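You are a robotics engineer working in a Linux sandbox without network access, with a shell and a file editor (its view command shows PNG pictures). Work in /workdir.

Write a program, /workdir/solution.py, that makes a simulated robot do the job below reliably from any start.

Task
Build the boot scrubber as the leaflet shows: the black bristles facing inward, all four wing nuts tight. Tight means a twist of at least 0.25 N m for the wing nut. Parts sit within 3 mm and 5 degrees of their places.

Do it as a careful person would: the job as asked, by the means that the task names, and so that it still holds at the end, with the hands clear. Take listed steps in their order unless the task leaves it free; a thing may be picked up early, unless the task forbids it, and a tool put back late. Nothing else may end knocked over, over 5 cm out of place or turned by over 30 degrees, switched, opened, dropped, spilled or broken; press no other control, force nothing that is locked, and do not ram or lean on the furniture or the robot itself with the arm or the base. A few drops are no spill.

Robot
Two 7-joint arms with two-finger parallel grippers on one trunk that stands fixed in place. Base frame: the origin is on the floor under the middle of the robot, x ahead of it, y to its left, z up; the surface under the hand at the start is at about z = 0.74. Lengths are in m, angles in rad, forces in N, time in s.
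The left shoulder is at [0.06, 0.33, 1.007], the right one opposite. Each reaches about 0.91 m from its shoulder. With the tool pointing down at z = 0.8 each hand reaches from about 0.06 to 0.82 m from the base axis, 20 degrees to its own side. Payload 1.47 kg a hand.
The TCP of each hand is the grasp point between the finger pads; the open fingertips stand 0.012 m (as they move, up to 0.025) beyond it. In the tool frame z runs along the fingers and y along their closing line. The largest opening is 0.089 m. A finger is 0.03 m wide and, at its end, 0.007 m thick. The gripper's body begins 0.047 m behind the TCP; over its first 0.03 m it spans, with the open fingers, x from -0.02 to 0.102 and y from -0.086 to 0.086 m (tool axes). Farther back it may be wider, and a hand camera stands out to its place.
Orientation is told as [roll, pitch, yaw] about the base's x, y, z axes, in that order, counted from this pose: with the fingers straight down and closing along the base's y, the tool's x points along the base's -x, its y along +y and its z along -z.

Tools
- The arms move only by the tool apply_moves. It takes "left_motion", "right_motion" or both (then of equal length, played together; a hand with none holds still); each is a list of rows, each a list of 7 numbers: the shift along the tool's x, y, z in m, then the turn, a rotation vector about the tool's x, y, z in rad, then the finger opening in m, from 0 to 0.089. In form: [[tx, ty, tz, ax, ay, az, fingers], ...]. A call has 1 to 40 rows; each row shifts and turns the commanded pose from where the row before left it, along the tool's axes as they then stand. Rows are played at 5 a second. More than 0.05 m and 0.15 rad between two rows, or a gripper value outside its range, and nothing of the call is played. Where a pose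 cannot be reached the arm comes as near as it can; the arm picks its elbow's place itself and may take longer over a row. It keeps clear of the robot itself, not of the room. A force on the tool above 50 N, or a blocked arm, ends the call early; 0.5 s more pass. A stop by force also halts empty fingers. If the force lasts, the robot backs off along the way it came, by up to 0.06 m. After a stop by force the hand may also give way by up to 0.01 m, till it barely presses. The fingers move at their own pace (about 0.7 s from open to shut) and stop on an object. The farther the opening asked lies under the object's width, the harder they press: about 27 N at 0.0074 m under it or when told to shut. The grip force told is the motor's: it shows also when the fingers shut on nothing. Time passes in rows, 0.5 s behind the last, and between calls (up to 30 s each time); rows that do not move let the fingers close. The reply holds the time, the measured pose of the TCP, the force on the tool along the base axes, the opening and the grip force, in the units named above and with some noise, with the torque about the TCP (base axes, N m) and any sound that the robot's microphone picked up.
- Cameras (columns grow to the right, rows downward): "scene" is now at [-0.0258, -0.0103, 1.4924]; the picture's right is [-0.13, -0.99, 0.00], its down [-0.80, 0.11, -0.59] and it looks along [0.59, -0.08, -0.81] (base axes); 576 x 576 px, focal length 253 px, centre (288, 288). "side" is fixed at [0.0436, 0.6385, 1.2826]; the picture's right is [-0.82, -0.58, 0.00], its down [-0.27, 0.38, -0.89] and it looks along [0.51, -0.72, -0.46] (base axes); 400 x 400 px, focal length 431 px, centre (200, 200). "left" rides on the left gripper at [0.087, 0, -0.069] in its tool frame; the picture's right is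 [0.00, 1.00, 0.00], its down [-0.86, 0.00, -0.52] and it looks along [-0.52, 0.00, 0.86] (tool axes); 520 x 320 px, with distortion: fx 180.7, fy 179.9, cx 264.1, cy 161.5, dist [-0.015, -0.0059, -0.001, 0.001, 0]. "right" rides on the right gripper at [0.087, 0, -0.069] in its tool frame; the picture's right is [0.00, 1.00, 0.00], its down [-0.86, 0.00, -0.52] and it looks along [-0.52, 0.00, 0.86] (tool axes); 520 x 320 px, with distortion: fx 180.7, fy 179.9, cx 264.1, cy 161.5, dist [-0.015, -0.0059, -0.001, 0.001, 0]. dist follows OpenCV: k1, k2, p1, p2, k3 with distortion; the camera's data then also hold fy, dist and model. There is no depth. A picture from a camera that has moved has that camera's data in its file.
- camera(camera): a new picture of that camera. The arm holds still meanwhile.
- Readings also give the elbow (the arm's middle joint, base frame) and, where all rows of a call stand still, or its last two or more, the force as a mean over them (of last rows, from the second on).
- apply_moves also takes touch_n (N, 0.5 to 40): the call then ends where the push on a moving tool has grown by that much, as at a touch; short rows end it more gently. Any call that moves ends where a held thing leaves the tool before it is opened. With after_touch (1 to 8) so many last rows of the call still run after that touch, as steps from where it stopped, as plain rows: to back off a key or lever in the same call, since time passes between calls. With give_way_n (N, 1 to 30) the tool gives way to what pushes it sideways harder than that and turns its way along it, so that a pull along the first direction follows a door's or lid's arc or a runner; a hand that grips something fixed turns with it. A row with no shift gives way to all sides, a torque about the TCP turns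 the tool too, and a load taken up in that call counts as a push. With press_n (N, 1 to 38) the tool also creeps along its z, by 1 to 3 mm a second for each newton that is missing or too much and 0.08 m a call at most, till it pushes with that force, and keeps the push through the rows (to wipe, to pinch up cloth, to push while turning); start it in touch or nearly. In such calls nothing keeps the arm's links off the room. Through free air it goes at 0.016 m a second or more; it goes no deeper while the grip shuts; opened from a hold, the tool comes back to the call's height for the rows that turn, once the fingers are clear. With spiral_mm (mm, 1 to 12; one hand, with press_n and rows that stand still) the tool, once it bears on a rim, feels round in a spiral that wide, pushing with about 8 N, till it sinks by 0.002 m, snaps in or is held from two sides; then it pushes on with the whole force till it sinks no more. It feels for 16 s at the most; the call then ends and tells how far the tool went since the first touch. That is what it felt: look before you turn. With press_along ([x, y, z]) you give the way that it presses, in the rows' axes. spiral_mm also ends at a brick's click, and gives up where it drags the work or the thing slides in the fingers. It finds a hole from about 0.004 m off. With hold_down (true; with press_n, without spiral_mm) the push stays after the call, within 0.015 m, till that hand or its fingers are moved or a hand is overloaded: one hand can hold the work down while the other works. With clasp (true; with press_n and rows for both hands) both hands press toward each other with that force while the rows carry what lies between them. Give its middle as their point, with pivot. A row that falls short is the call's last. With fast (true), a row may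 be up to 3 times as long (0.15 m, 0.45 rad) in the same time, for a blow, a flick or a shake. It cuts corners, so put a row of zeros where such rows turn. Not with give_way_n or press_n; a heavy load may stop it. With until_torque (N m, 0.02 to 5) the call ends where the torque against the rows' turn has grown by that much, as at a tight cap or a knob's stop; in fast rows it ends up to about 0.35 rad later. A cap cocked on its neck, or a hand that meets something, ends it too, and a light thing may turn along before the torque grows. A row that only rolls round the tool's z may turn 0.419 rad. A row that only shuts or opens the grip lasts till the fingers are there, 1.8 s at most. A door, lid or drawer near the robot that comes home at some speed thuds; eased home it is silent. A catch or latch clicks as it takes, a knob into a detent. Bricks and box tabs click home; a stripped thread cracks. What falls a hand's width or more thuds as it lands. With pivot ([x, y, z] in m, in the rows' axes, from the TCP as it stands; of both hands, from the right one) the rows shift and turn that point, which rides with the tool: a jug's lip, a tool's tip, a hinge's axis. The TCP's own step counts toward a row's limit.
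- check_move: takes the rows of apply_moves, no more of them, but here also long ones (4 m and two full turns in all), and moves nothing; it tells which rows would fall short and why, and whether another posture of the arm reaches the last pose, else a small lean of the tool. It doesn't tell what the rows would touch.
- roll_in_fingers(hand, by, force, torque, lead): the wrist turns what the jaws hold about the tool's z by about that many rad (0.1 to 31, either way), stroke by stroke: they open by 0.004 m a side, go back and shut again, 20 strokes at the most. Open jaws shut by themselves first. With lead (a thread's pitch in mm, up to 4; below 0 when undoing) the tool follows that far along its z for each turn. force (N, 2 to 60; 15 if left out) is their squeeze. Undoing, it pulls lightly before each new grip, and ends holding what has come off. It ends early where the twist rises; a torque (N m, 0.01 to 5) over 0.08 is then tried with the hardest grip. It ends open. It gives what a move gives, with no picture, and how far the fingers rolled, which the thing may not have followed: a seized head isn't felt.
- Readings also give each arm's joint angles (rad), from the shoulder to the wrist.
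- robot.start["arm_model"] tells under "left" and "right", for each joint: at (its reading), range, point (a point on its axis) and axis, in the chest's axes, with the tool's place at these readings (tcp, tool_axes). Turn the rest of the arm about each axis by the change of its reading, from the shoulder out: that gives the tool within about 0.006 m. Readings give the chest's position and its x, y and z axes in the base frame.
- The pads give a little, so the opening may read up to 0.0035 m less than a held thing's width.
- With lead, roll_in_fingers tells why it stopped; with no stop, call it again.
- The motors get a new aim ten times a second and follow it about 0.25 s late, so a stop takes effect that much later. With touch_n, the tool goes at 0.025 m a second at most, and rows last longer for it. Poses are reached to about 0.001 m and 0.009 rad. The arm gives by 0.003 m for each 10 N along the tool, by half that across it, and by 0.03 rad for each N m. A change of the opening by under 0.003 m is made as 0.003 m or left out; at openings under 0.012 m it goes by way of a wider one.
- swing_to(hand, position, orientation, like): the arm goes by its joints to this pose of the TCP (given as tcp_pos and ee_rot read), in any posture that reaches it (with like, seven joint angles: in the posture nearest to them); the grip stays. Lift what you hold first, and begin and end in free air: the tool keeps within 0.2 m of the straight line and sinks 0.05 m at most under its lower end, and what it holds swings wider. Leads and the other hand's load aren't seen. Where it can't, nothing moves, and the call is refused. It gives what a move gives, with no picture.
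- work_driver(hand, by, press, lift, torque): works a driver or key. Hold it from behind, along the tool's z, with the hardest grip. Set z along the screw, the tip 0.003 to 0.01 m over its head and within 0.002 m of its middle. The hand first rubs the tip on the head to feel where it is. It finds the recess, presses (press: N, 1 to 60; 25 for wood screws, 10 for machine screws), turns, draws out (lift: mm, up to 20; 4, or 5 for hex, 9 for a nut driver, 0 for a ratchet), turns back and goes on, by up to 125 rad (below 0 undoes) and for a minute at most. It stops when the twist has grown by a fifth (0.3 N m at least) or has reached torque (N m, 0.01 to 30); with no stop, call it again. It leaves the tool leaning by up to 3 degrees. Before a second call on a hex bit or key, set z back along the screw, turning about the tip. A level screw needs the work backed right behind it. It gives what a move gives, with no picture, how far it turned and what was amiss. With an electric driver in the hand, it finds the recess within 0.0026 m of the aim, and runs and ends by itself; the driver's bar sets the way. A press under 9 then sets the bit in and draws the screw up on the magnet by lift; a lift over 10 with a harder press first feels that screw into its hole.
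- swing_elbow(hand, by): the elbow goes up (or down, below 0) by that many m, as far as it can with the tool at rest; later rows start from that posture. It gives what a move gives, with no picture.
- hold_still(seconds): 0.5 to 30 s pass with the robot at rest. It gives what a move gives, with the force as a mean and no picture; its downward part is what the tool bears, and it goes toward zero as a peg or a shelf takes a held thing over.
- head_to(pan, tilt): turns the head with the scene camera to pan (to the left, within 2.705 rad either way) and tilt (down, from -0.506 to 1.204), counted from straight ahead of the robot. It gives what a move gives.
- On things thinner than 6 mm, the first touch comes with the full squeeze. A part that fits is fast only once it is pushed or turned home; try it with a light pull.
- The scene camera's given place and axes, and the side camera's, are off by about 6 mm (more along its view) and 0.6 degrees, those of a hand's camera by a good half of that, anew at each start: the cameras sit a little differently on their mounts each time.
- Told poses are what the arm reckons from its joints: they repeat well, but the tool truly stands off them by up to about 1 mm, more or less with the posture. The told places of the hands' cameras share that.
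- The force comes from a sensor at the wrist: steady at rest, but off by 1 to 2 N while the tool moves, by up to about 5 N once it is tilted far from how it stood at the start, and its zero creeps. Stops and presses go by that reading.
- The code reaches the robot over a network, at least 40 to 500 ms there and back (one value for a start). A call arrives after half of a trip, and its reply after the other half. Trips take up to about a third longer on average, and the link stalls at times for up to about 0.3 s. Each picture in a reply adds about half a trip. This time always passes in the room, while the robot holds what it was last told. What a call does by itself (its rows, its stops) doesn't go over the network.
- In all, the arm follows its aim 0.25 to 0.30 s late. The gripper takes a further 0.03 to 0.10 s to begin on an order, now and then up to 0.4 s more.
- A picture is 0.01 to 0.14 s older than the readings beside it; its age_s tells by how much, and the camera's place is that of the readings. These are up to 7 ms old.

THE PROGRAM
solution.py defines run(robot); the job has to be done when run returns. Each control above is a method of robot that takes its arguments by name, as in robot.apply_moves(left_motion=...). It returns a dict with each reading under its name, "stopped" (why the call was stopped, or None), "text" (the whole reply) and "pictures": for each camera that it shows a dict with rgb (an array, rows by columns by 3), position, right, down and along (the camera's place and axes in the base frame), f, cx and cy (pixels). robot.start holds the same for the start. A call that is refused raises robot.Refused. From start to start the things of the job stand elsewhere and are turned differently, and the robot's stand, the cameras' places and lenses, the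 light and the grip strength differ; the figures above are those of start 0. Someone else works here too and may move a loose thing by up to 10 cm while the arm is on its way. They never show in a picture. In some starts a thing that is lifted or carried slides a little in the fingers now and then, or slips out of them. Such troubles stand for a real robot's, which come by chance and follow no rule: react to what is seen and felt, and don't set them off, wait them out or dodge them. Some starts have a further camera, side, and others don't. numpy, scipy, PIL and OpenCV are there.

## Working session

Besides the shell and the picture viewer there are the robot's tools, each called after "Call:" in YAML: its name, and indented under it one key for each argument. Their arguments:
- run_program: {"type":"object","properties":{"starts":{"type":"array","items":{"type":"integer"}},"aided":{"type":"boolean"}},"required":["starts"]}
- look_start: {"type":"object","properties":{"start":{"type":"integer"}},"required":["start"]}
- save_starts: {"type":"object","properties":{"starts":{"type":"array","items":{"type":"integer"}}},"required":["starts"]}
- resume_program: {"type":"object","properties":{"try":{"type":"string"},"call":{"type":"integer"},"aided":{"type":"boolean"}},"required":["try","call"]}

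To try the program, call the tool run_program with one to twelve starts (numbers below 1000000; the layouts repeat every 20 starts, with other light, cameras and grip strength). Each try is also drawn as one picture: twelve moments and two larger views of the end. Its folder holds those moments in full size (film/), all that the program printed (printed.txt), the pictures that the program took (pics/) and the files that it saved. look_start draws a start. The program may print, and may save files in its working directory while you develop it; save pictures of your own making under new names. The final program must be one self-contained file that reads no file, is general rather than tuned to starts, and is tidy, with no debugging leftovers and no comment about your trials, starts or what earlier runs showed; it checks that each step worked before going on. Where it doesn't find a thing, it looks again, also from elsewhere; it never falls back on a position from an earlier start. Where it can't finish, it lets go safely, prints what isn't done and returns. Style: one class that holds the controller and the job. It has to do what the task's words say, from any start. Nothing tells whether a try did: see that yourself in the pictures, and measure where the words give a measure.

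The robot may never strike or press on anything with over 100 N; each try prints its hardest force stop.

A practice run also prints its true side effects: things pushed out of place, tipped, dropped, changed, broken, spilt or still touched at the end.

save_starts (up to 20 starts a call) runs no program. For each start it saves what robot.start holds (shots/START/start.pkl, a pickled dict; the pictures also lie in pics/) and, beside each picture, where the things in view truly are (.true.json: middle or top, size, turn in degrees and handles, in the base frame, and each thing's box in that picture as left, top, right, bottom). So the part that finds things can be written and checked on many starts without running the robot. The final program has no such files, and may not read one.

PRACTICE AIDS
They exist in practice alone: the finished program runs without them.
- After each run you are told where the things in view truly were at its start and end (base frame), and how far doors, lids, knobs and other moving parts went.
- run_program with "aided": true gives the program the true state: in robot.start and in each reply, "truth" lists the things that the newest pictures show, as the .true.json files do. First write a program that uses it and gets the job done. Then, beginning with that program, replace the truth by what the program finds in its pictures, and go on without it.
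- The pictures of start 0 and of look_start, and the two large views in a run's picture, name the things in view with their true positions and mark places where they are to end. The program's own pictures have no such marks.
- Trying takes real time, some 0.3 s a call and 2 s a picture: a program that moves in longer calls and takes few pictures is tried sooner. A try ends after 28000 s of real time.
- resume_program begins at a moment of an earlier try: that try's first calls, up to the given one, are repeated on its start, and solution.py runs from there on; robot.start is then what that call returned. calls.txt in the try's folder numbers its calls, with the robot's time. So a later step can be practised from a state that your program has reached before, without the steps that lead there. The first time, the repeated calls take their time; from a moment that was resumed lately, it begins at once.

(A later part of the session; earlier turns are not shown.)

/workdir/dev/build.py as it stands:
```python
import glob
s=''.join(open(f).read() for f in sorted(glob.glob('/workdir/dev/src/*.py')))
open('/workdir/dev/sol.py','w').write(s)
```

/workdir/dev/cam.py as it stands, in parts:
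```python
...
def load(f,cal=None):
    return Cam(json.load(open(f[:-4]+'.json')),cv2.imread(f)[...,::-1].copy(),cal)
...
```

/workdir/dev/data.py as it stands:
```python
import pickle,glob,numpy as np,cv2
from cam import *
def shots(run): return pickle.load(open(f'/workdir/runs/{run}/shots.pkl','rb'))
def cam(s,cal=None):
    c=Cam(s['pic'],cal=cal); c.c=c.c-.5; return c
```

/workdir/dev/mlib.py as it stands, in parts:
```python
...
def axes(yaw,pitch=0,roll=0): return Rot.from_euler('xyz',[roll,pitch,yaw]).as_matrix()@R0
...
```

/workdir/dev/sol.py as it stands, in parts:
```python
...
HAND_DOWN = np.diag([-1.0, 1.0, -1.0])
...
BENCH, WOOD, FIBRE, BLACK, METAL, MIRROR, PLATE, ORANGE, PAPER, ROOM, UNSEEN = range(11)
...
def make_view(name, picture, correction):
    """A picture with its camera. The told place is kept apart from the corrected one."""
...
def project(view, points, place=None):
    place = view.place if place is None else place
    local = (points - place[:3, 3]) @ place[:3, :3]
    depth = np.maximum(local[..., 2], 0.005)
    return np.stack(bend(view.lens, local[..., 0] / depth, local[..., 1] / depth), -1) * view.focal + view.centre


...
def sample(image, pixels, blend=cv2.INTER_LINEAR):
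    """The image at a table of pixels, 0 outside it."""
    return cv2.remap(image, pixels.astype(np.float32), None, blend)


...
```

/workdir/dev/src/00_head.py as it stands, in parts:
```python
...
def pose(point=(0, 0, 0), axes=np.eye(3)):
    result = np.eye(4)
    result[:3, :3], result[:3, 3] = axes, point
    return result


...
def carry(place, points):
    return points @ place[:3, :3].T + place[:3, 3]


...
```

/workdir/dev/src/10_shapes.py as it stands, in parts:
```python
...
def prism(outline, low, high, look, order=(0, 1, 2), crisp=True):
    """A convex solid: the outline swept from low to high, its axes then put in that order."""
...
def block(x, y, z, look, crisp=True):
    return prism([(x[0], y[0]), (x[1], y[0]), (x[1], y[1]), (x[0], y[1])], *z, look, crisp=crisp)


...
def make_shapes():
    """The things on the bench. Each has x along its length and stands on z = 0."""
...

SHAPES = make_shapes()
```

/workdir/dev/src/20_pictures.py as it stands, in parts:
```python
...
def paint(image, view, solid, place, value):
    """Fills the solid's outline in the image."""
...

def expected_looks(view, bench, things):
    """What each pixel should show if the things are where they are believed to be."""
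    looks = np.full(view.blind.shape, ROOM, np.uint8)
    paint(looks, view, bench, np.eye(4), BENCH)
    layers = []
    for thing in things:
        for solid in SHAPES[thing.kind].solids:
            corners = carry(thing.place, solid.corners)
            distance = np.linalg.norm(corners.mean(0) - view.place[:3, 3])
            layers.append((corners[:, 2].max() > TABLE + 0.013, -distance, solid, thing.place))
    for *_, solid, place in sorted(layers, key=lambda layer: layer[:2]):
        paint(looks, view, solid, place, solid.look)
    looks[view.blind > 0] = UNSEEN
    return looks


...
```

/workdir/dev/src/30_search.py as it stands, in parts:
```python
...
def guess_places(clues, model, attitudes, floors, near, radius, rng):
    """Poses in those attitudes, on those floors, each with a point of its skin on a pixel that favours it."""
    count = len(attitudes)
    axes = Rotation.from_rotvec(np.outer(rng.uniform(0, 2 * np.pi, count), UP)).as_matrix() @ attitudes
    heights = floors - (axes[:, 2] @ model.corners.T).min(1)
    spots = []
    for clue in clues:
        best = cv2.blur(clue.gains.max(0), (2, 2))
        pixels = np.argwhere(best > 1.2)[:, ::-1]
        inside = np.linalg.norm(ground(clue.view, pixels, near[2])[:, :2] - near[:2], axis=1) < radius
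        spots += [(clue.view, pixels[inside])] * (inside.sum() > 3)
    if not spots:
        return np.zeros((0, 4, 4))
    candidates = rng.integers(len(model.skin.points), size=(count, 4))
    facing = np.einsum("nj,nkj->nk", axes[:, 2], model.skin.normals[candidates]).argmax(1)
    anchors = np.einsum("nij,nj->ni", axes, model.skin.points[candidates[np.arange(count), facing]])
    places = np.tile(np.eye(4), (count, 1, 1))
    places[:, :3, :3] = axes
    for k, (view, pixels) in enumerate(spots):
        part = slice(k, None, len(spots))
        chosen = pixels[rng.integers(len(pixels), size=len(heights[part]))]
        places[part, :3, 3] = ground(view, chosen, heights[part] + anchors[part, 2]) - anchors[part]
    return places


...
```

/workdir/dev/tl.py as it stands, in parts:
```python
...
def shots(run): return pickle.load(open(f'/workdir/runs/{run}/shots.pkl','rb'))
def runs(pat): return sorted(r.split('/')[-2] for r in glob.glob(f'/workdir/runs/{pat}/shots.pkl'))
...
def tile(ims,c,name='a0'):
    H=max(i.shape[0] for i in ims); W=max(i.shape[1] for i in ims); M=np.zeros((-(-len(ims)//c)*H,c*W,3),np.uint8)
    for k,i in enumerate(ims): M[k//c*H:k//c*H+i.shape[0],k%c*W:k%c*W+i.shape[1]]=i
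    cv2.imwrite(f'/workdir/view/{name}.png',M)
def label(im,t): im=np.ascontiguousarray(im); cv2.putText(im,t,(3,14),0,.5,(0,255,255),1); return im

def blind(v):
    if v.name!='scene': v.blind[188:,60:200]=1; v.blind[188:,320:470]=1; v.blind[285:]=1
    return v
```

```bash
cd /workdir/dev; python - <<'E'
s=open('src/30_search.py').read()
s=s.replace("        spots += [(clue.view, pixels[inside])] * (inside.sum() > 3)\n","        if inside.sum() > 3:\n            spots.append((clue.view, pixels[inside]))\n")
open('src/30_search.py','w').write(s)
E
python t_scene.py
```

```text
10  fram 5/-1 168915 2.9| sole 8/-2 22015 2.3| sole 4/0 16457 2.0| side 4/-1 25369 2.4| side 4/0 22850 2.5| peg  7/3 30414 2.7| rest 7/-1 5597 1.2| mud  4/2 6066 1.8| wing 7/5 1421 1.9| wing 5/4 1330 2.0| wing 8/-20 1208 1.9| wing 313/32 1043 1.8| wing 256/31 1031 1.7| 1.1
11  fram 12/-1 131447 2.8| sole 17/-0 23701 2.8| sole 7/-1 22068 2.6| side 6/-1 22172 2.4| side 12/-0 21100 2.5| rest 11/1 6642 1.3| mud  402/-18 5266 1.4| wing 7/2 1460 2.4| wing 5/-1 1411 2.4| wing 9/5 1368 1.9| wing 6/-3 1203 2.2| wing 283/-85 1208 1.9| 0.7
15  fram 20/-2 149000 2.8| sole 15/-2 23805 2.7| sole 21/2 21124 2.7| side 20/1 20407 2.4| side 18/2 20331 2.5| peg  10/1 31792 2.9| rest 168/-22 3237 0.7| mud  590/-22 5299 1.7| wing 11/5 1339 2.1| wing 160/-36 1298 2.0| wing 117/-42 1085 1.7| wing 13/2 1080 2.1| wing 13/7 1050 1.7| 0.6
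t4  fram 18/1 169340 2.9| sole 20/-1 23116 2.7| sole 17/0 23461 2.6| side 19/1 21567 2.5| side 13/0 18064 2.5| peg  14/2 31579 2.9| rest 15/-4 4152 0.7| mud  14/1 7065 2.2| wing 12/-2 1776 2.3| wing 15/-1 1574 2.3| wing 19/5 1474 2.4| wing 60/-11 1252 1.6| wing 13/4 1183 1.9| 0.6
t6  fram 5/-0 143306 2.8| sole 3/4 19355 2.2| sole 3/-0 19553 2.1| side 1/0 21566 2.6| side 10/-2 20599 2.3| peg  8/1 30816 2.8| rest 172/-34 4972 1.0| mud  527/2 3496 1.3| wing 5/4 1395 2.3| wing 9/-23 1038 2.1| wing 345/2 750 1.6| wing 6/3 994 1.9| wing 7/0 733 2.0| 0.6
t9  fram 29/1 163469 2.9| sole 28/-0 22229 2.6| sole 29/-1 21093 2.7| side 29/-2 18987 2.4| side 29/-1 18185 2.2| peg  26/0 31013 2.9| rest 25/5 5589 1.0| mud  28/-2 7239 2.0| wing 21/-0 1508 2.3| wing 141/-3 1143 1.8| wing 28/5 1139 2.4| wing 95/-2 946 1.7| wing 693/-87 959 2.3| 0.7
20  fram 16/-0 150694 2.9| sole 20/-0 23998 2.8| sole 15/-4 20055 2.3| side 16/1 18616 2.4| side 23/-0 13256 2.4| peg  23/1 31526 2.9| rest 16/3 2761 0.4| mud  14/-1 6354 1.6| wing 19/2 1125 1.9| wing 19/5 937 1.6| wing 21/1 901 1.9| wing 18/5 809 1.8| wing 241/57 858 1.8| 0.6
21  fram 16/-3 149201 2.7| sole 19/0 19785 2.8| sole 17/0 19678 2.6| side 18/0 21748 2.6| side 13/-1 18396 2.6| peg  16/0 31753 3.0| rest 10/-2 6765 1.1| mud  13/0 8365 1.9| wing 11/3 1631 2.4| wing 11/-3 1530 2.3| wing 16/1 1127 2.7| wing 16/4 1049 2.6| wing 418/-28 993 2.1| 0.6
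22  fram 10/1 158961 2.7| sole 8/2 21223 2.4| sole 6/1 19539 2.7| side 10/-1 19977 2.2| side 5/2 20362 2.1| peg  7/4 28616 2.7| rest 6/-0 5362 1.1| mud  4/1 6033 1.8| wing 61/-12 1282 1.9| wing 11/1 1283 2.2| wing 8/6 1203 1.8| wing 5/2 1176 1.7| wing 102/-36 1183 1.9| 0.6
23  fram 2/-4 167063 2.9| sole 4/-0 24244 2.6| sole 1/-0 25459 2.5| side 2/1 19205 2.3| side 7/0 17129 2.5| peg  5/-0 27268 2.5| rest 1/6 2586 0.5| mud  1/-0 6678 2.3| wing 3/-4 1622 2.5| wing 6/11 1484 2.3| wing 5/-1 1481 2.7| wing 119/66 1427 2.3| wing 11/1 1318 2.3| 0.6
25  fram 4/4 175424 2.9| sole 3/-1 15139 1.7| sole 1/-1 8877 0.8| side 1/-1 21256 2.6| side 3/-1 20872 2.8| peg  3/-0 32082 2.9| rest 117/12 3081 0.6| mud  3/0 5641 1.8| wing 3/1 1536 2.2| wing 271/-30 1318 2.1| wing 2/3 1191 2.3| wing 226/-16 1228 1.8| wing 2/-1 1085 1.9| 0.6
27  fram 9/0 145178 2.9| sole 16/-2 16052 2.1| sole 6/-4 14282 1.5| side 15/-1 20832 2.4| side 4/-2 15413 2.2| peg  2/1 27350 2.6| rest 10/-1 5220 0.8| mud  13/-1 6186 1.5| wing 10/-6 1324 2.4| wing 3/6 1267 2.4| wing 2/-0 1090 2.0| wing 2/2 1035 2.0| wing 838/-9 957 2.1| 0.6
28  fram 7/2 167881 2.9| sole 216/87 14931 1.6| sole 9/-3 13215 1.6| side 9/-0 22800 2.6| side 7/-0 14587 2.2| peg  7/0 31120 2.7| rest 716/-26 4080 0.9| mud  10/-0 5679 1.4| wing 10/-3 1412 2.6| wing 9/-2 1224 2.3| wing 10/-3 1163 2.3| wing 119/45 842 1.5| wing 118/38 818 1.6| 0.6
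32  fram 5/-4 140580 2.5| sole 4/1 21283 2.5| sole 4/0 20588 2.4| side 5/1 20247 2.4| side 3/1 14886 2.3| peg  6/-1 28502 2.6| mud  30/1 7888 1.9| wing 232/-86 1561 2.5| wing 266/86 1412 2.2| wing 312/81 1244 1.9| wing 314/19 1179 2.2| wing 185/-30 1157 2.4| 0.6
33  fram 13/2 173201 2.9| sole 9/-0 27848 2.6| sole 9/1 23917 2.3| side 17/1 21421 2.2| side 12/0 22764 2.4| peg  18/-0 28104 2.7| rest 7/-0 3651 0.7| mud  8/1 6473 1.8| wing 16/-0 1124 2.3| wing 21/-1 1151 2.1| wing 175/53 1071 1.9| wing 14/4 955 2.1| wing 421/-29 840 1.3| 0.6
34  fram 23/-0 181620 2.8| sole 18/-1 24312 2.6| sole 16/0 21188 2.6| side 21/-0 19206 2.4| side 9/-0 18115 2.4| peg  16/0 25149 2.3| rest 12/-1 2805 0.5| mud  225/2 6825 1.6| wing 16/-6 1557 2.4| wing 16/2 1439 2.1| wing 112/24 1387 2.0| wing 48/20 1378 2.0| wing 396/46 1322 1.9| 0.6
36  fram 10/2 164278 2.8| sole 9/-0 24915 2.6| sole 13/-0 24723 2.4| side 8/3 18621 2.1| side 9/3 17226 1.9| peg  5/2 27721 2.6| rest 15/4 3166 0.5| mud  17/4 8062 2.0| wing 457/-47 1437 2.0| wing 506/-50 1429 2.0| wing 341/-46 1287 1.7| wing 402/-49 1183 1.5| wing 315/62 1192 2.0| 0.6
37  fram 9/1 148157 2.7| sole 1/3 18845 2.2| sole 9/1 19052 2.3| side 6/-0 16345 2.2| side 4/3 15106 2.0| peg  4/0 29220 2.8| rest 6/1 3375 0.6| mud  4/1 6572 1.7| wing 103/-67 1433 2.3| wing 163/90 1316 2.1| wing 3/-12 1319 2.2| wing 220/89 1286 2.1| wing 273/87 1228 2.0| 0.6
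```

View /workdir/view/a0.png

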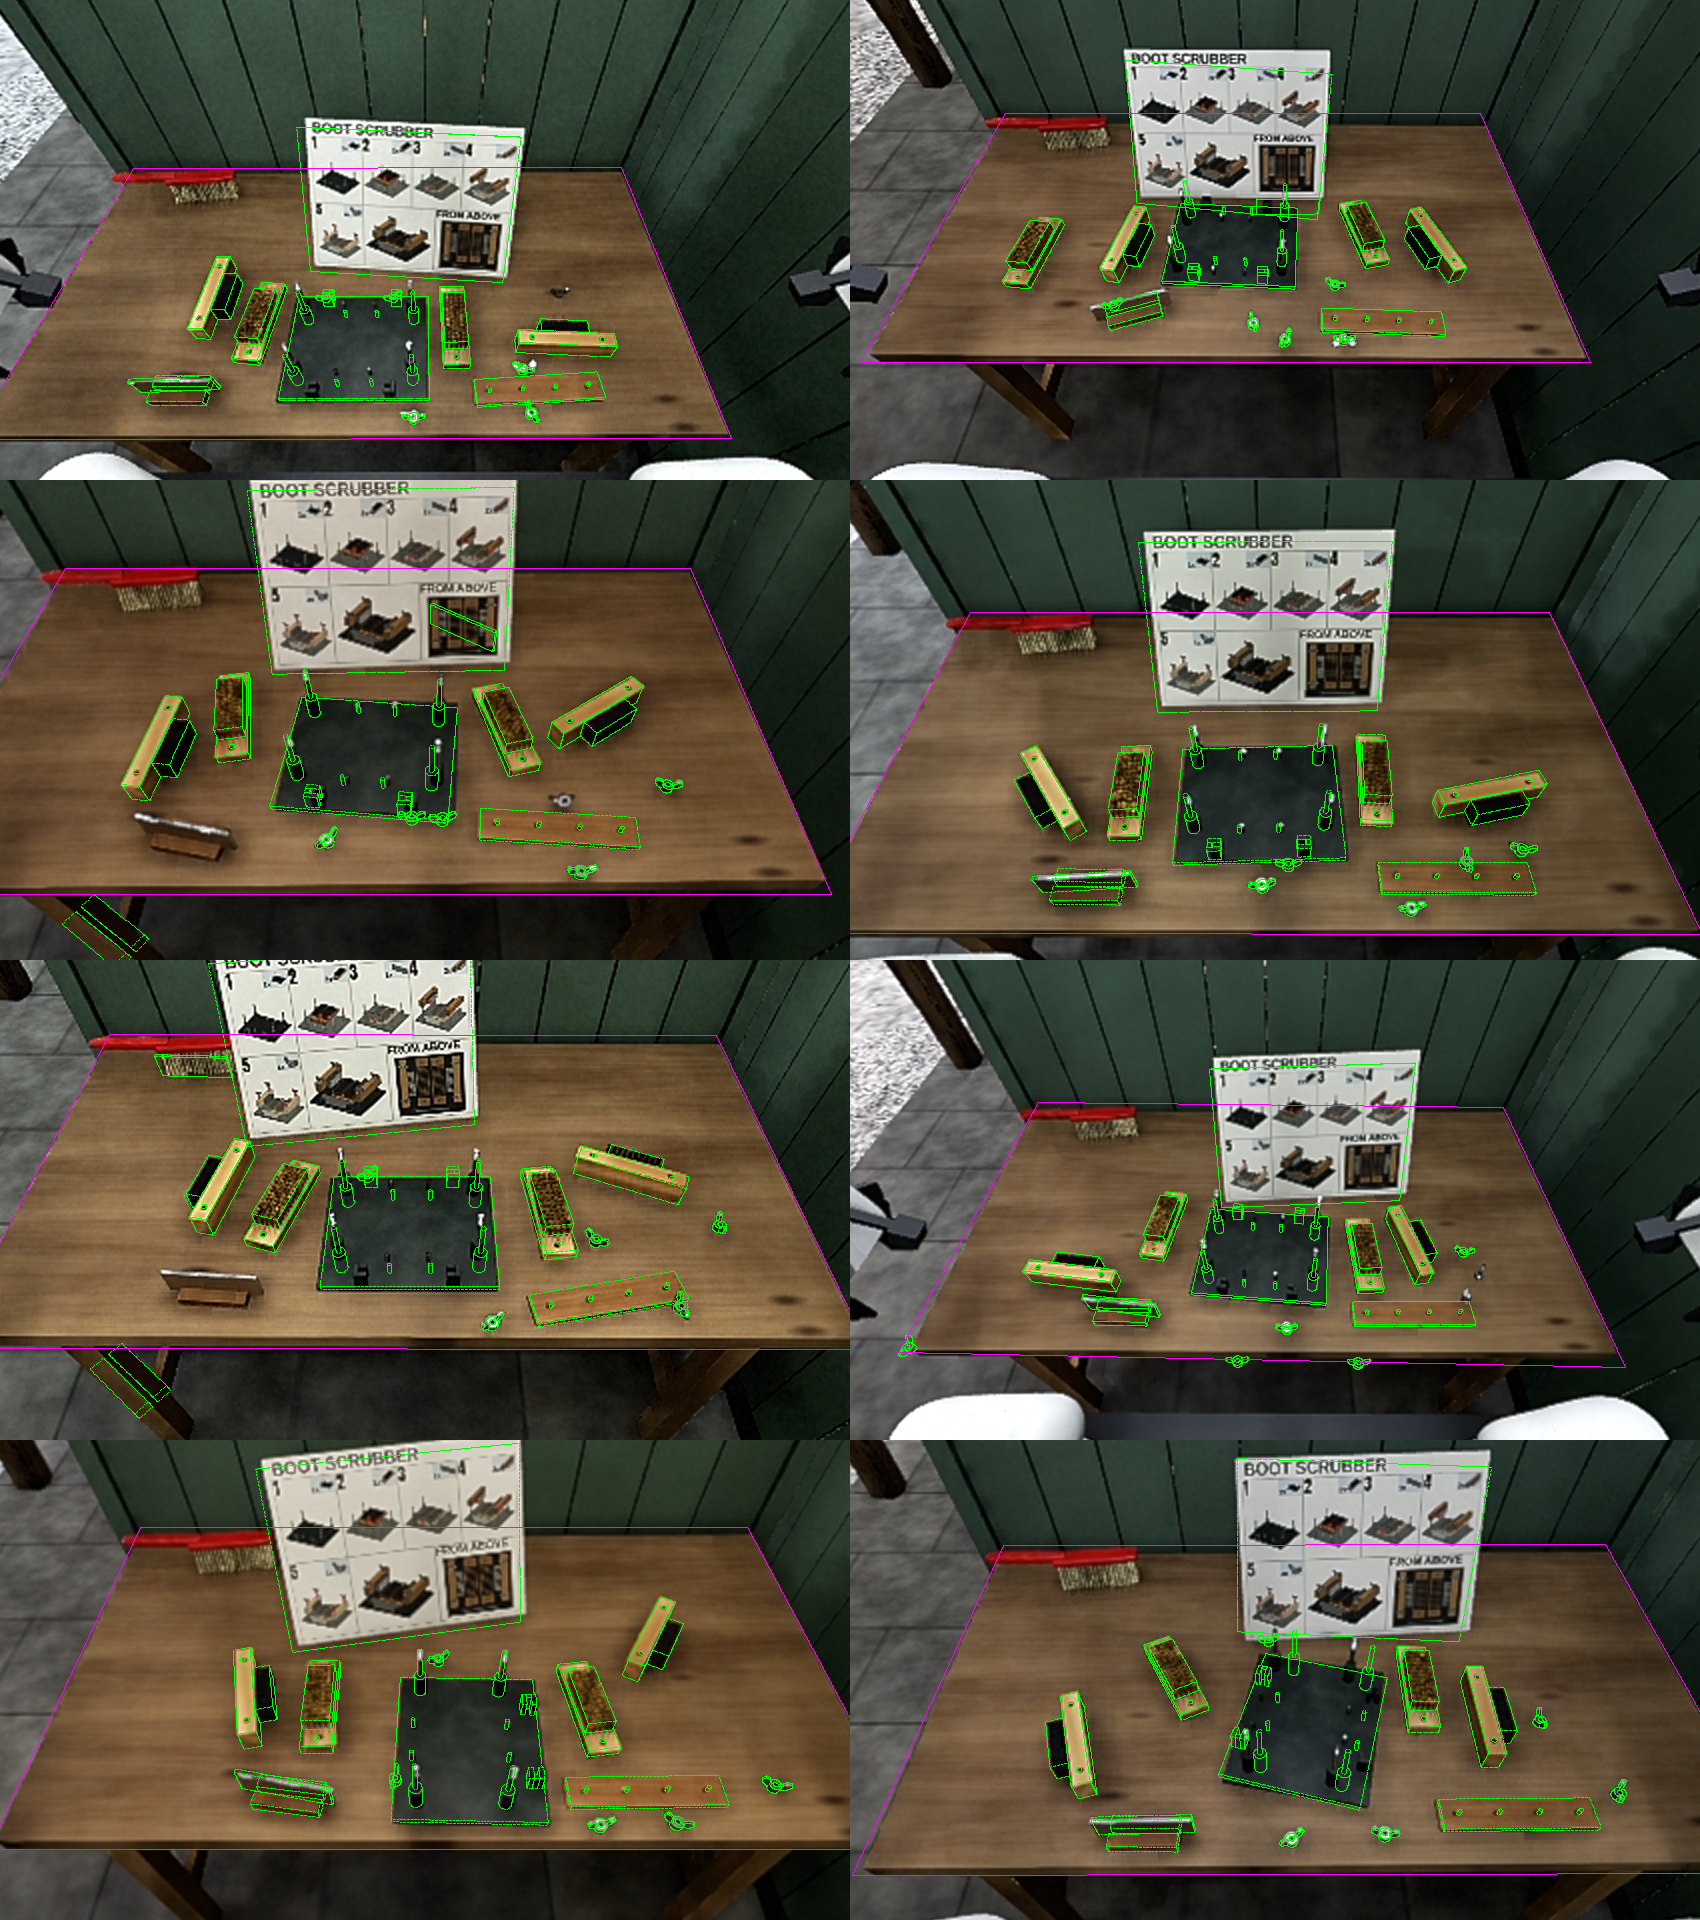

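```bash
cd /workdir/dev; cat v3.py; python - <<'E'
from tl import *
for r in ['009_start1','007_start20','006_start4']:
    S=shots(r); print(r,[(s['tag'],s['cam'],round(s['read'].get(s['cam']+'_width',0),3)) for s in S])
S=shots('009_start1')
ims=[label(cv2.resize(s['pic']['rgb'][...,::-1].copy(),None,fx=1.2,fy=1.2),s['tag']+' %.3f'%s['read'][s['cam']+'_width']) for s in S if s['cam']!='scene' and s['tag'].split()[0] in('at','lift','hover')]
tile(ims[:15],3)
E
```

```text
from data import *
import sys
S=shots(sys.argv[1]); ims=[]
for i,s in enumerate(S):
    if any(s['tag'].startswith(k) for k in sys.argv[3:]) and s['cam']!='scene':
        o=s['pic']['rgb'][::-1,::-1,::-1].copy(); cv2.putText(o,f"{i} {s['tag']} {s['cam']}",(3,14),0,.5,(0,255,255),1); ims.append(o)
c=int(sys.argv[2])
while len(ims)%c: ims.append(ims[0]*0)
cv2.imwrite('../view/a0.png',np.vstack([np.hstack(ims[i:i+c]) for i in range(0,len(ims),c)]))
009_start1 [('scene', 'scene', 0), ('pre sole brush', 'left', 0.075), ('lift sole brush', 'left', 0.05), ('carry sole brush', 'left', 0.05), ('hover sole brush', 'left', 0.05), ('seat sole brush', 'left', 0.05), ('done sole brush', 'left', 0.056), ('pre sole brush', 'right', 0.075), ('lift sole brush', 'right', 0.05), ('carry sole brush', 'right', 0.05), ('hover sole brush', 'right', 0.05), ('seat sole brush', 'right', 0.05), ('done sole brush', 'right', 0.056), ('pre mud bar', 'left', 0.04), ('lift mud bar', 'left', 0.006), ('carry mud bar', 'left', 0.006), ('hover mud bar', 'left', 0.006), ('seat mud bar', 'left', 0.006), ('done mud bar', 'left', 0.014), ('pre side brush', 'left', 0.085), ('lift side brush', 'left', 0.056), ('carry side brush', 'left', 0.056), ('hover side brush', 'left', 0.056), ('seat side brush', 'left', 0.056), ('done side brush', 'left',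 0.07), ('pre side brush', 'right', 0.085), ('lift side brush', 'right', 0.056), ('carry side brush', 'right', 0.056), ('hover side brush', 'right', 0.056), ('seat side brush', 'right', 0.056), ('done side brush', 'right', 0.07), ('scene2', 'scene', 0)]
007_start20 [('scene', 'scene', 0), ('cal', 'left', 0.089), ('cal', 'left', 0.089), ('cal', 'left', 0.089), ('cal', 'left', 0.089), ('survey', 'left', 0.089), ('sole brush', 'left', 0.089), ('side brush', 'left', 0.089), ('mud bar', 'left', 0.089), ('cal', 'right', 0.089), ('cal', 'right', 0.089), ('cal', 'right', 0.089), ('cal', 'right', 0.089), ('survey', 'right', 0.089), ('sole brush', 'right', 0.089), ('side brush', 'right', 0.089), ('wing nut', 'right', 0.089), ('wing nut', 'right', 0.089), ('wing nut', 'right', 0.089), ('wing nut', 'right', 0.089), ('wing nut', 'right', 0.089), ('wing nut', 'right', 0.089), ('wing nut', 'right', 0.089), ('wing nut', 'right', 0.089)]
006_start4 [('scene', 'scene', 0), ('cal', 'left', 0.089), ('cal', 'left', 0.089), ('cal', 'left', 0.089), ('cal', 'left', 0.089), ('survey', 'left', 0.089), ('sole brush', 'left', 0.089), ('side brush', 'left', 0.089), ('mud bar', 'left', 0.089), ('cal', 'right', 0.089), ('cal', 'right', 0.089), ('cal', 'right', 0.089), ('cal', 'right', 0.089), ('survey', 'right', 0.089), ('sole brush', 'right', 0.089), ('side brush', 'right', 0.089), ('wing nut', 'right', 0.089), ('wing nut', 'right', 0.089), ('wing nut', 'right', 0.089), ('wing nut', 'right', 0.089), ('wing nut', 'right', 0.089), ('wing nut', 'right', 0.089), ('wing nut', 'right', 0.089), ('wing nut', 'right', 0.089), ('wing nut', 'right', 0.089), ('wing nut', 'right', 0.089)]
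```

View /workdir/view/a0.png

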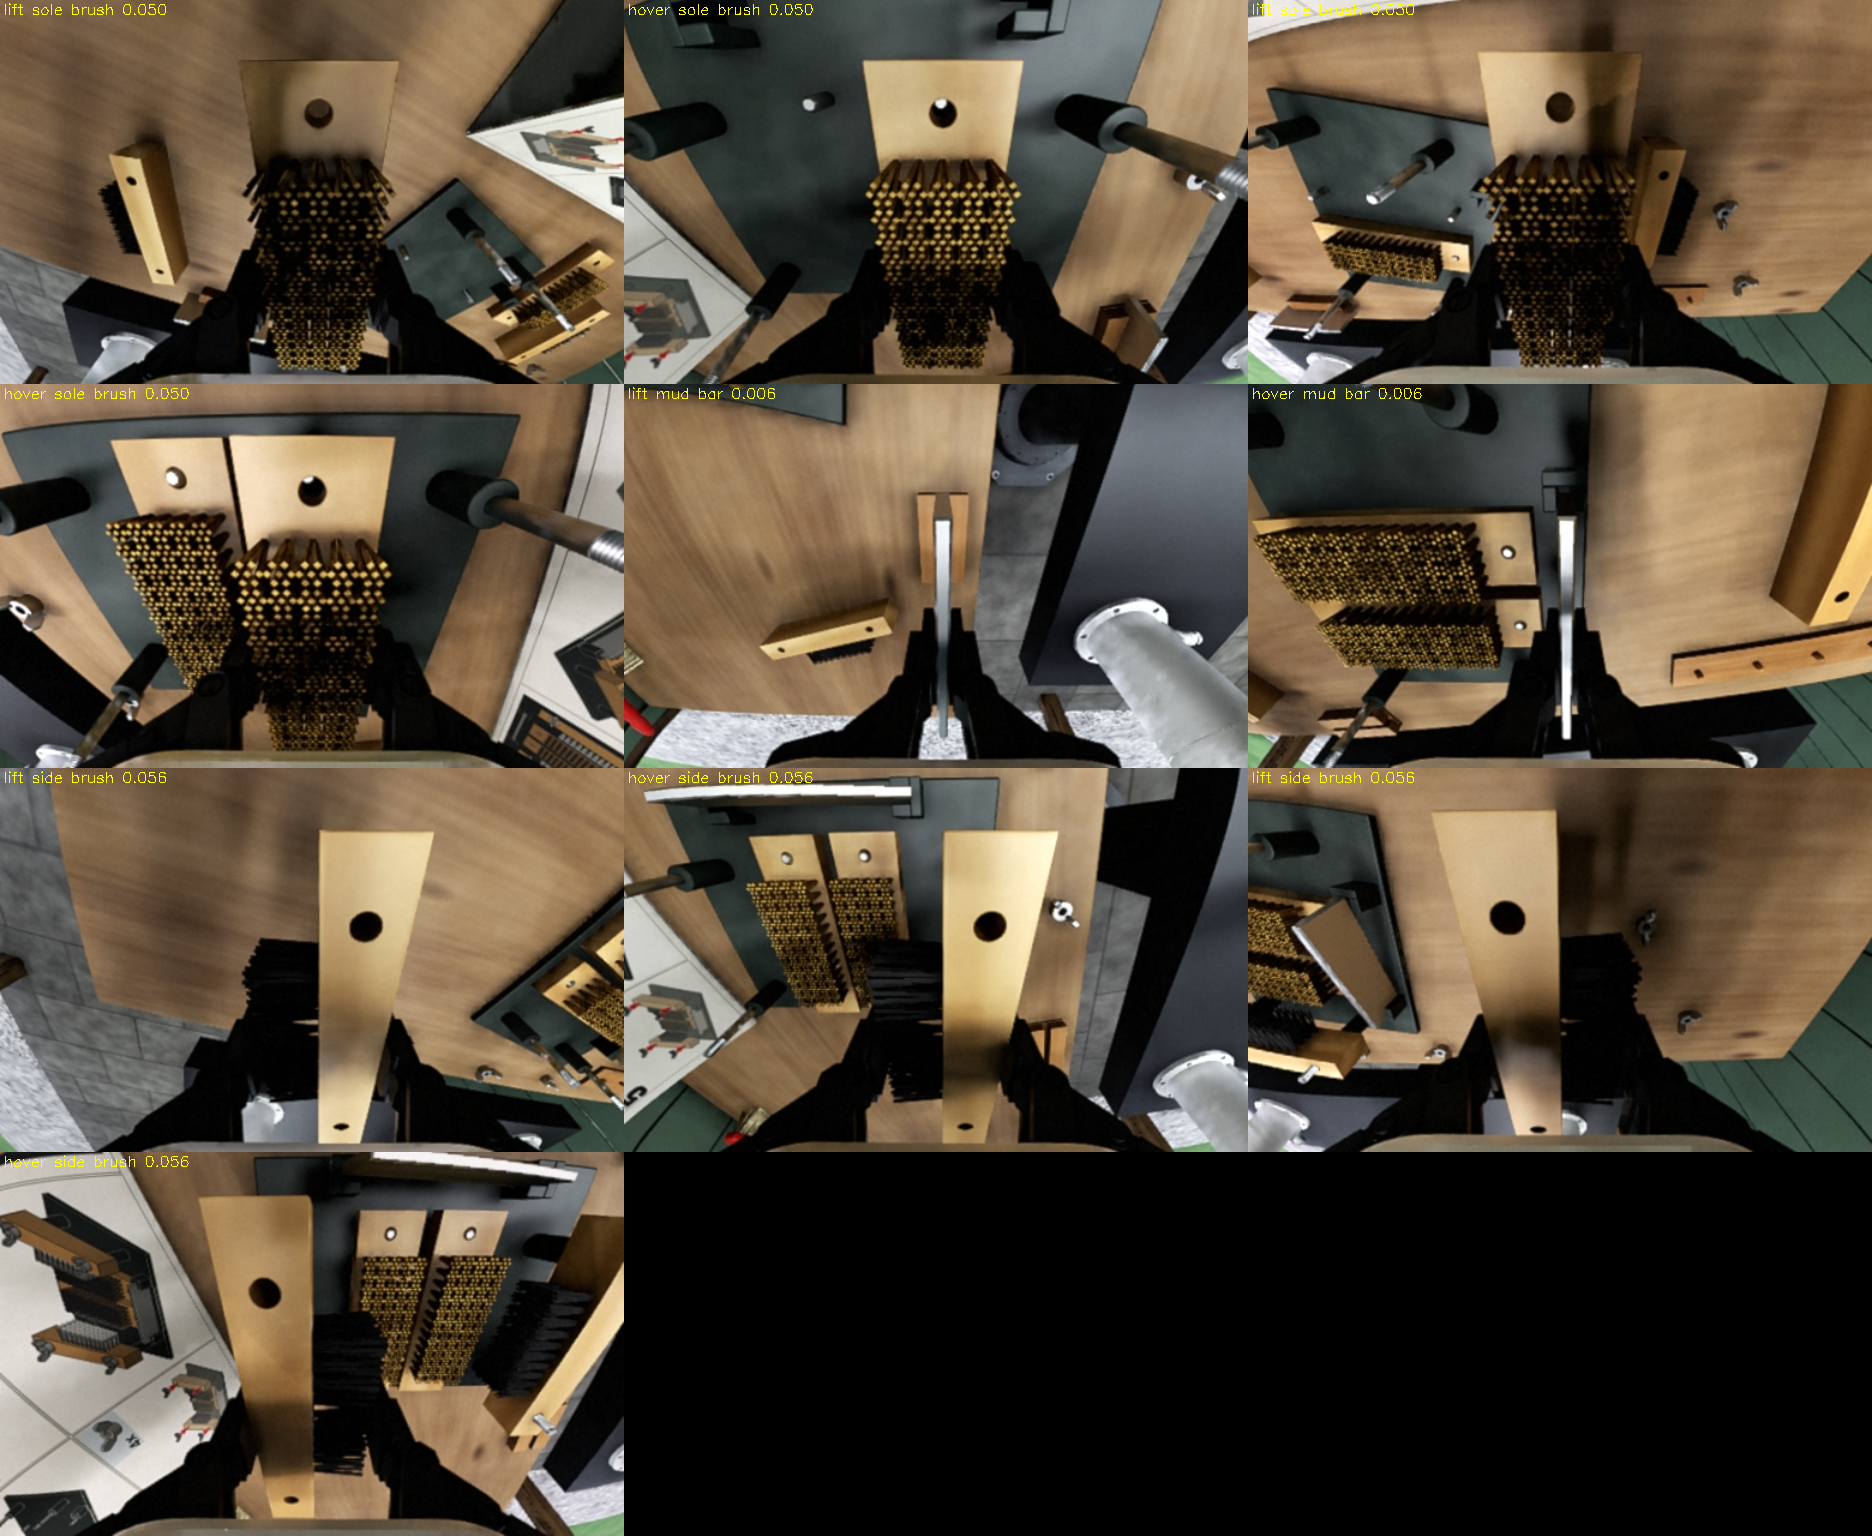

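```bash
cd /workdir/dev; cat > t_fing.py <<'E'
from tl import *
import collections
G=collections.defaultdict(list)
def tool(read,h):
    return pose(read[h+'_tcp_pos'],Rotation.from_euler('xyz',read[h+'_ee_rot']).as_matrix()@HAND_DOWN)
for r in runs('00[79]*'):
    for s in shots(r):
        if s['cam']=='scene': continue
        w=round(s['read'][s['cam']+'_width'],3)
        if w in (.089,.075,.04,.014,.006,.056) and len(G[w])<60:
            v=make_view(s['cam'],s['pic'],np.zeros(6)); T=tool(s['read'],s['cam'])
            y,z=np.meshgrid(np.arange(-.1,.1,.00025),np.arange(-.07,.04,.00025))
            u=project(v,carry(T,np.dstack([y*0+.015,y,z]))); G[w].append(sample(v.rgb,u))
ims=[]
for w in sorted(G):
    im=(np.percentile(np.array(G[w]).mean(3),80,axis=0)/255)**.5*255; im=cv2.cvtColor(im.astype(np.uint8),cv2.COLOR_GRAY2BGR)
    im[::40]=(0,160,0); im[:,::40]=(0,160,0); im[280]=(0,0,255); im[:,400]=(0,0,255); ims.append(label(im,str(w)))
tile(ims,2)
E
python t_fing.py
```

```text
(no output)
```

View /workdir/view/a0.png

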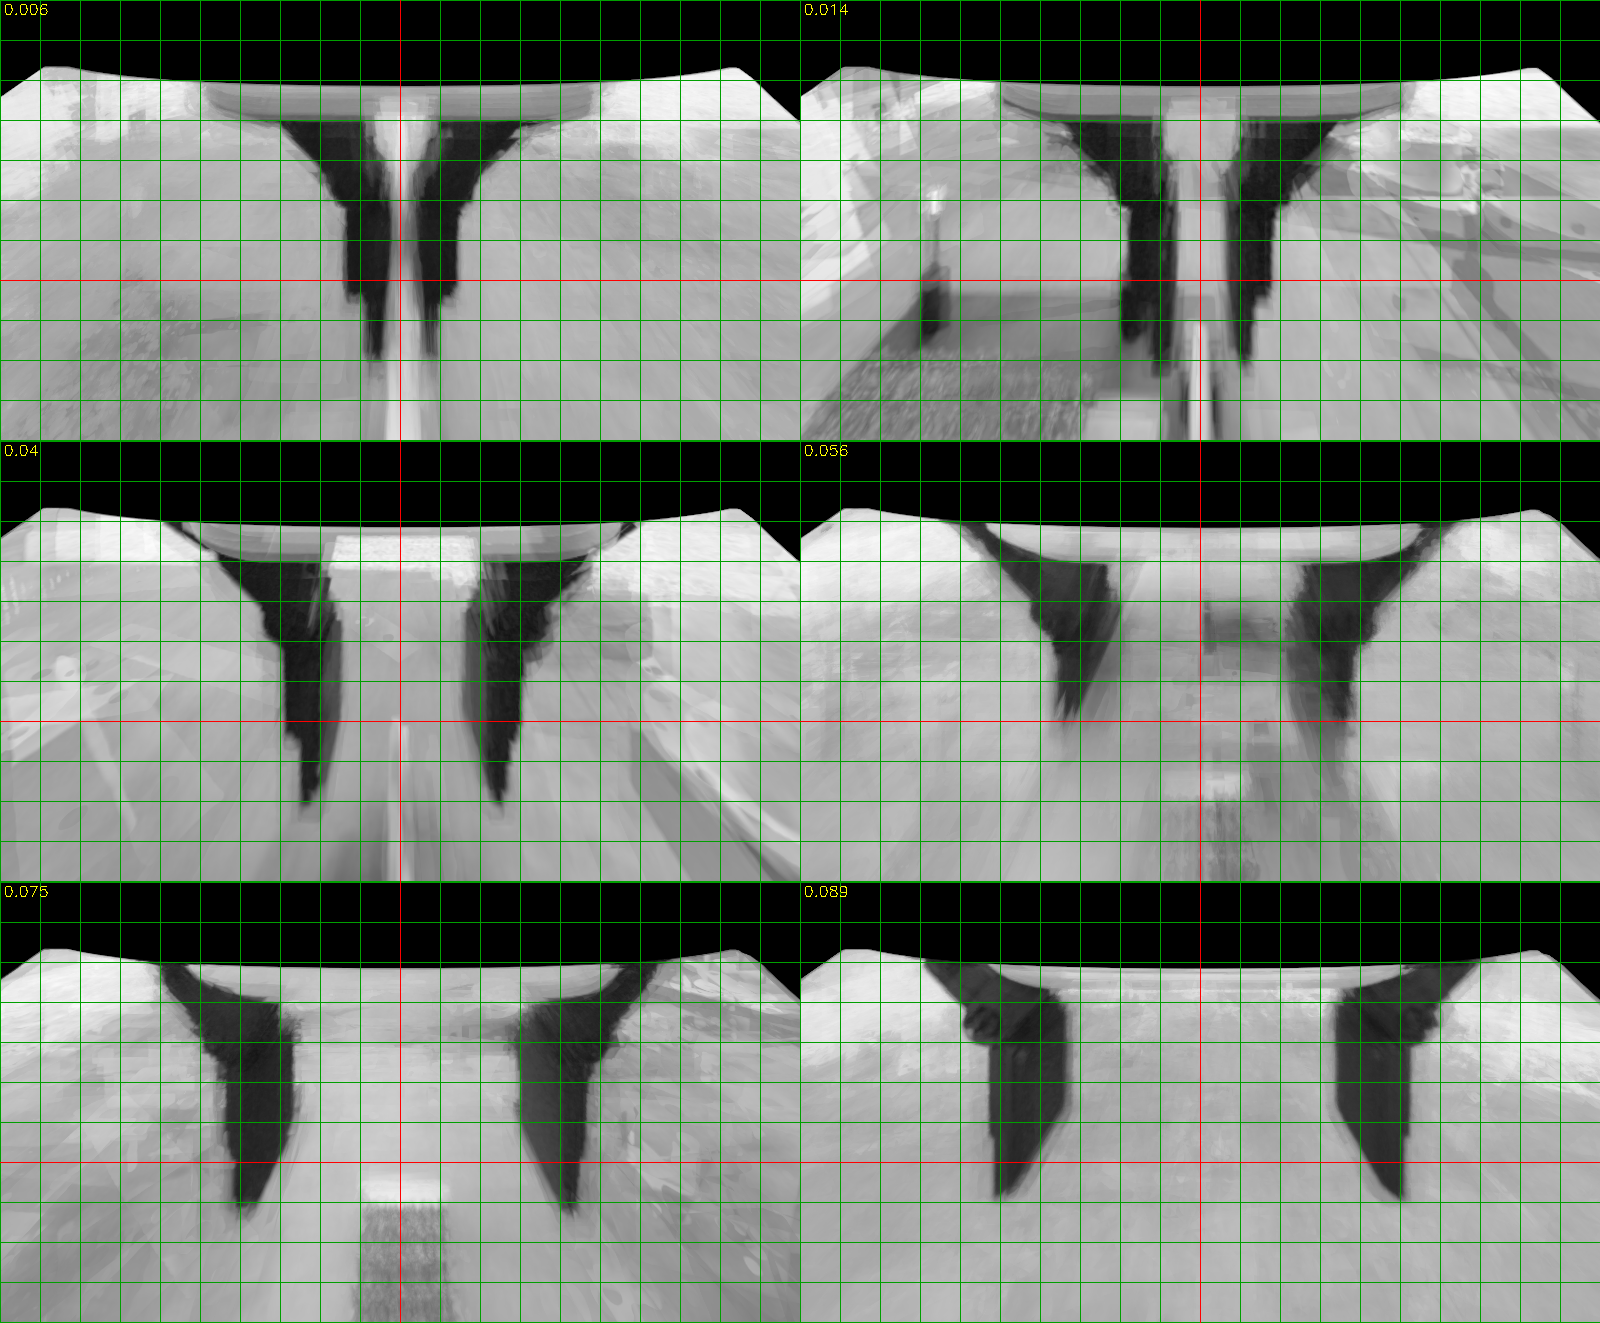

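```bash
cd /workdir/dev; python - <<'E'
s=open('src/10_shapes.py').read()
s=s.replace('''SHAPES = make_shapes()
''','''SHAPES = make_shapes()


def fingertip(width):
    """How far the fingers reach beyond the TCP at that opening."""
    return np.sqrt(0.055 ** 2 - (0.035465 - (0.0889 - width) / 2) ** 2) - 0.030039


def finger_solids(width):
    tip, inner = fingertip(width) * 1000, width * 500
    outlines = [[(0, 0), (7, 0), (7, -17), (0, -17)], [(0, -17), (12, -17), (12, -42), (0, -42)],
                [(0, -42), (14, -40), (42, -72), (3, -72)]]
    return [prism((np.array(outline) + (inner, tip)) * (side, 1), -half, half, BLACK, (2, 0, 1))
            for outline, half in zip(outlines, (15, 16, 20)) for side in (-1, 1)]


# The gripper's body, the camera on its bracket, and the wrist, in the tool's axes.
WRIST = [block((-22, 22), (-75, 75), (-80, -47), BLACK), block((0, 108), (-48, 48), (-110, -47), BLACK),
         block((-42, 42), (-62, 62), (-190, -77), BLACK), block((-62, 62), (-62, 62), (-310, -190), BLACK)]
''')
open('src/10_shapes.py','w').write(s)
s=open('src/20_pictures.py').read()
s=s.replace('''def expected_looks(''','''def mask_hand(view, tool, width):
    """Marks the part of a hand camera's picture that the hand itself fills."""
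    for solid in finger_solids(width):
        paint(view.blind, view, solid, tool, 1)
    view.blind[-18:] = 1
    view.blind = cv2.dilate(view.blind, np.ones((7, 7), np.uint8))


def expected_looks(''')
open('src/20_pictures.py','w').write(s)
s=open('tl.py').read()
s+='''
CAL=pickle.load(open('/workdir/dev/cal.pkl','rb'))
def tool_of(read,h): return pose(read[h+'_tcp_pos'],Rotation.from_euler('xyz',read[h+'_ee_rot']).as_matrix()@HAND_DOWN)
def view_of(r,s):
    v=make_view(s['cam'],s['pic'],CAL[(r,s['cam'])][0] if (r,s['cam']) in CAL else np.zeros(6))
    if s['cam']!='scene': v.tool=tool_of(s['read'],s['cam']); mask_hand(v,v.tool,s['read'][s['cam']+'_width'])
    return v
'''
open('tl.py','w').write(s)
E
cat > t_mask.py <<'E'
from tl import *
ims=[]
for r,idx in (('009_start1',(1,2,13,14,18,19)),('007_start20',(1,16,17))):
    S=shots(r)
    for i in idx:
        v=view_of(r,S[i]); im=((v.rgb[...,::-1]/255)**.6*255).astype(np.uint8).copy(); im[cv2.Canny(v.blind*255,50,100)>0]=(0,255,0); ims.append(im)
tile(ims,3)
E
python t_mask.py
```

```text
(no output)
```

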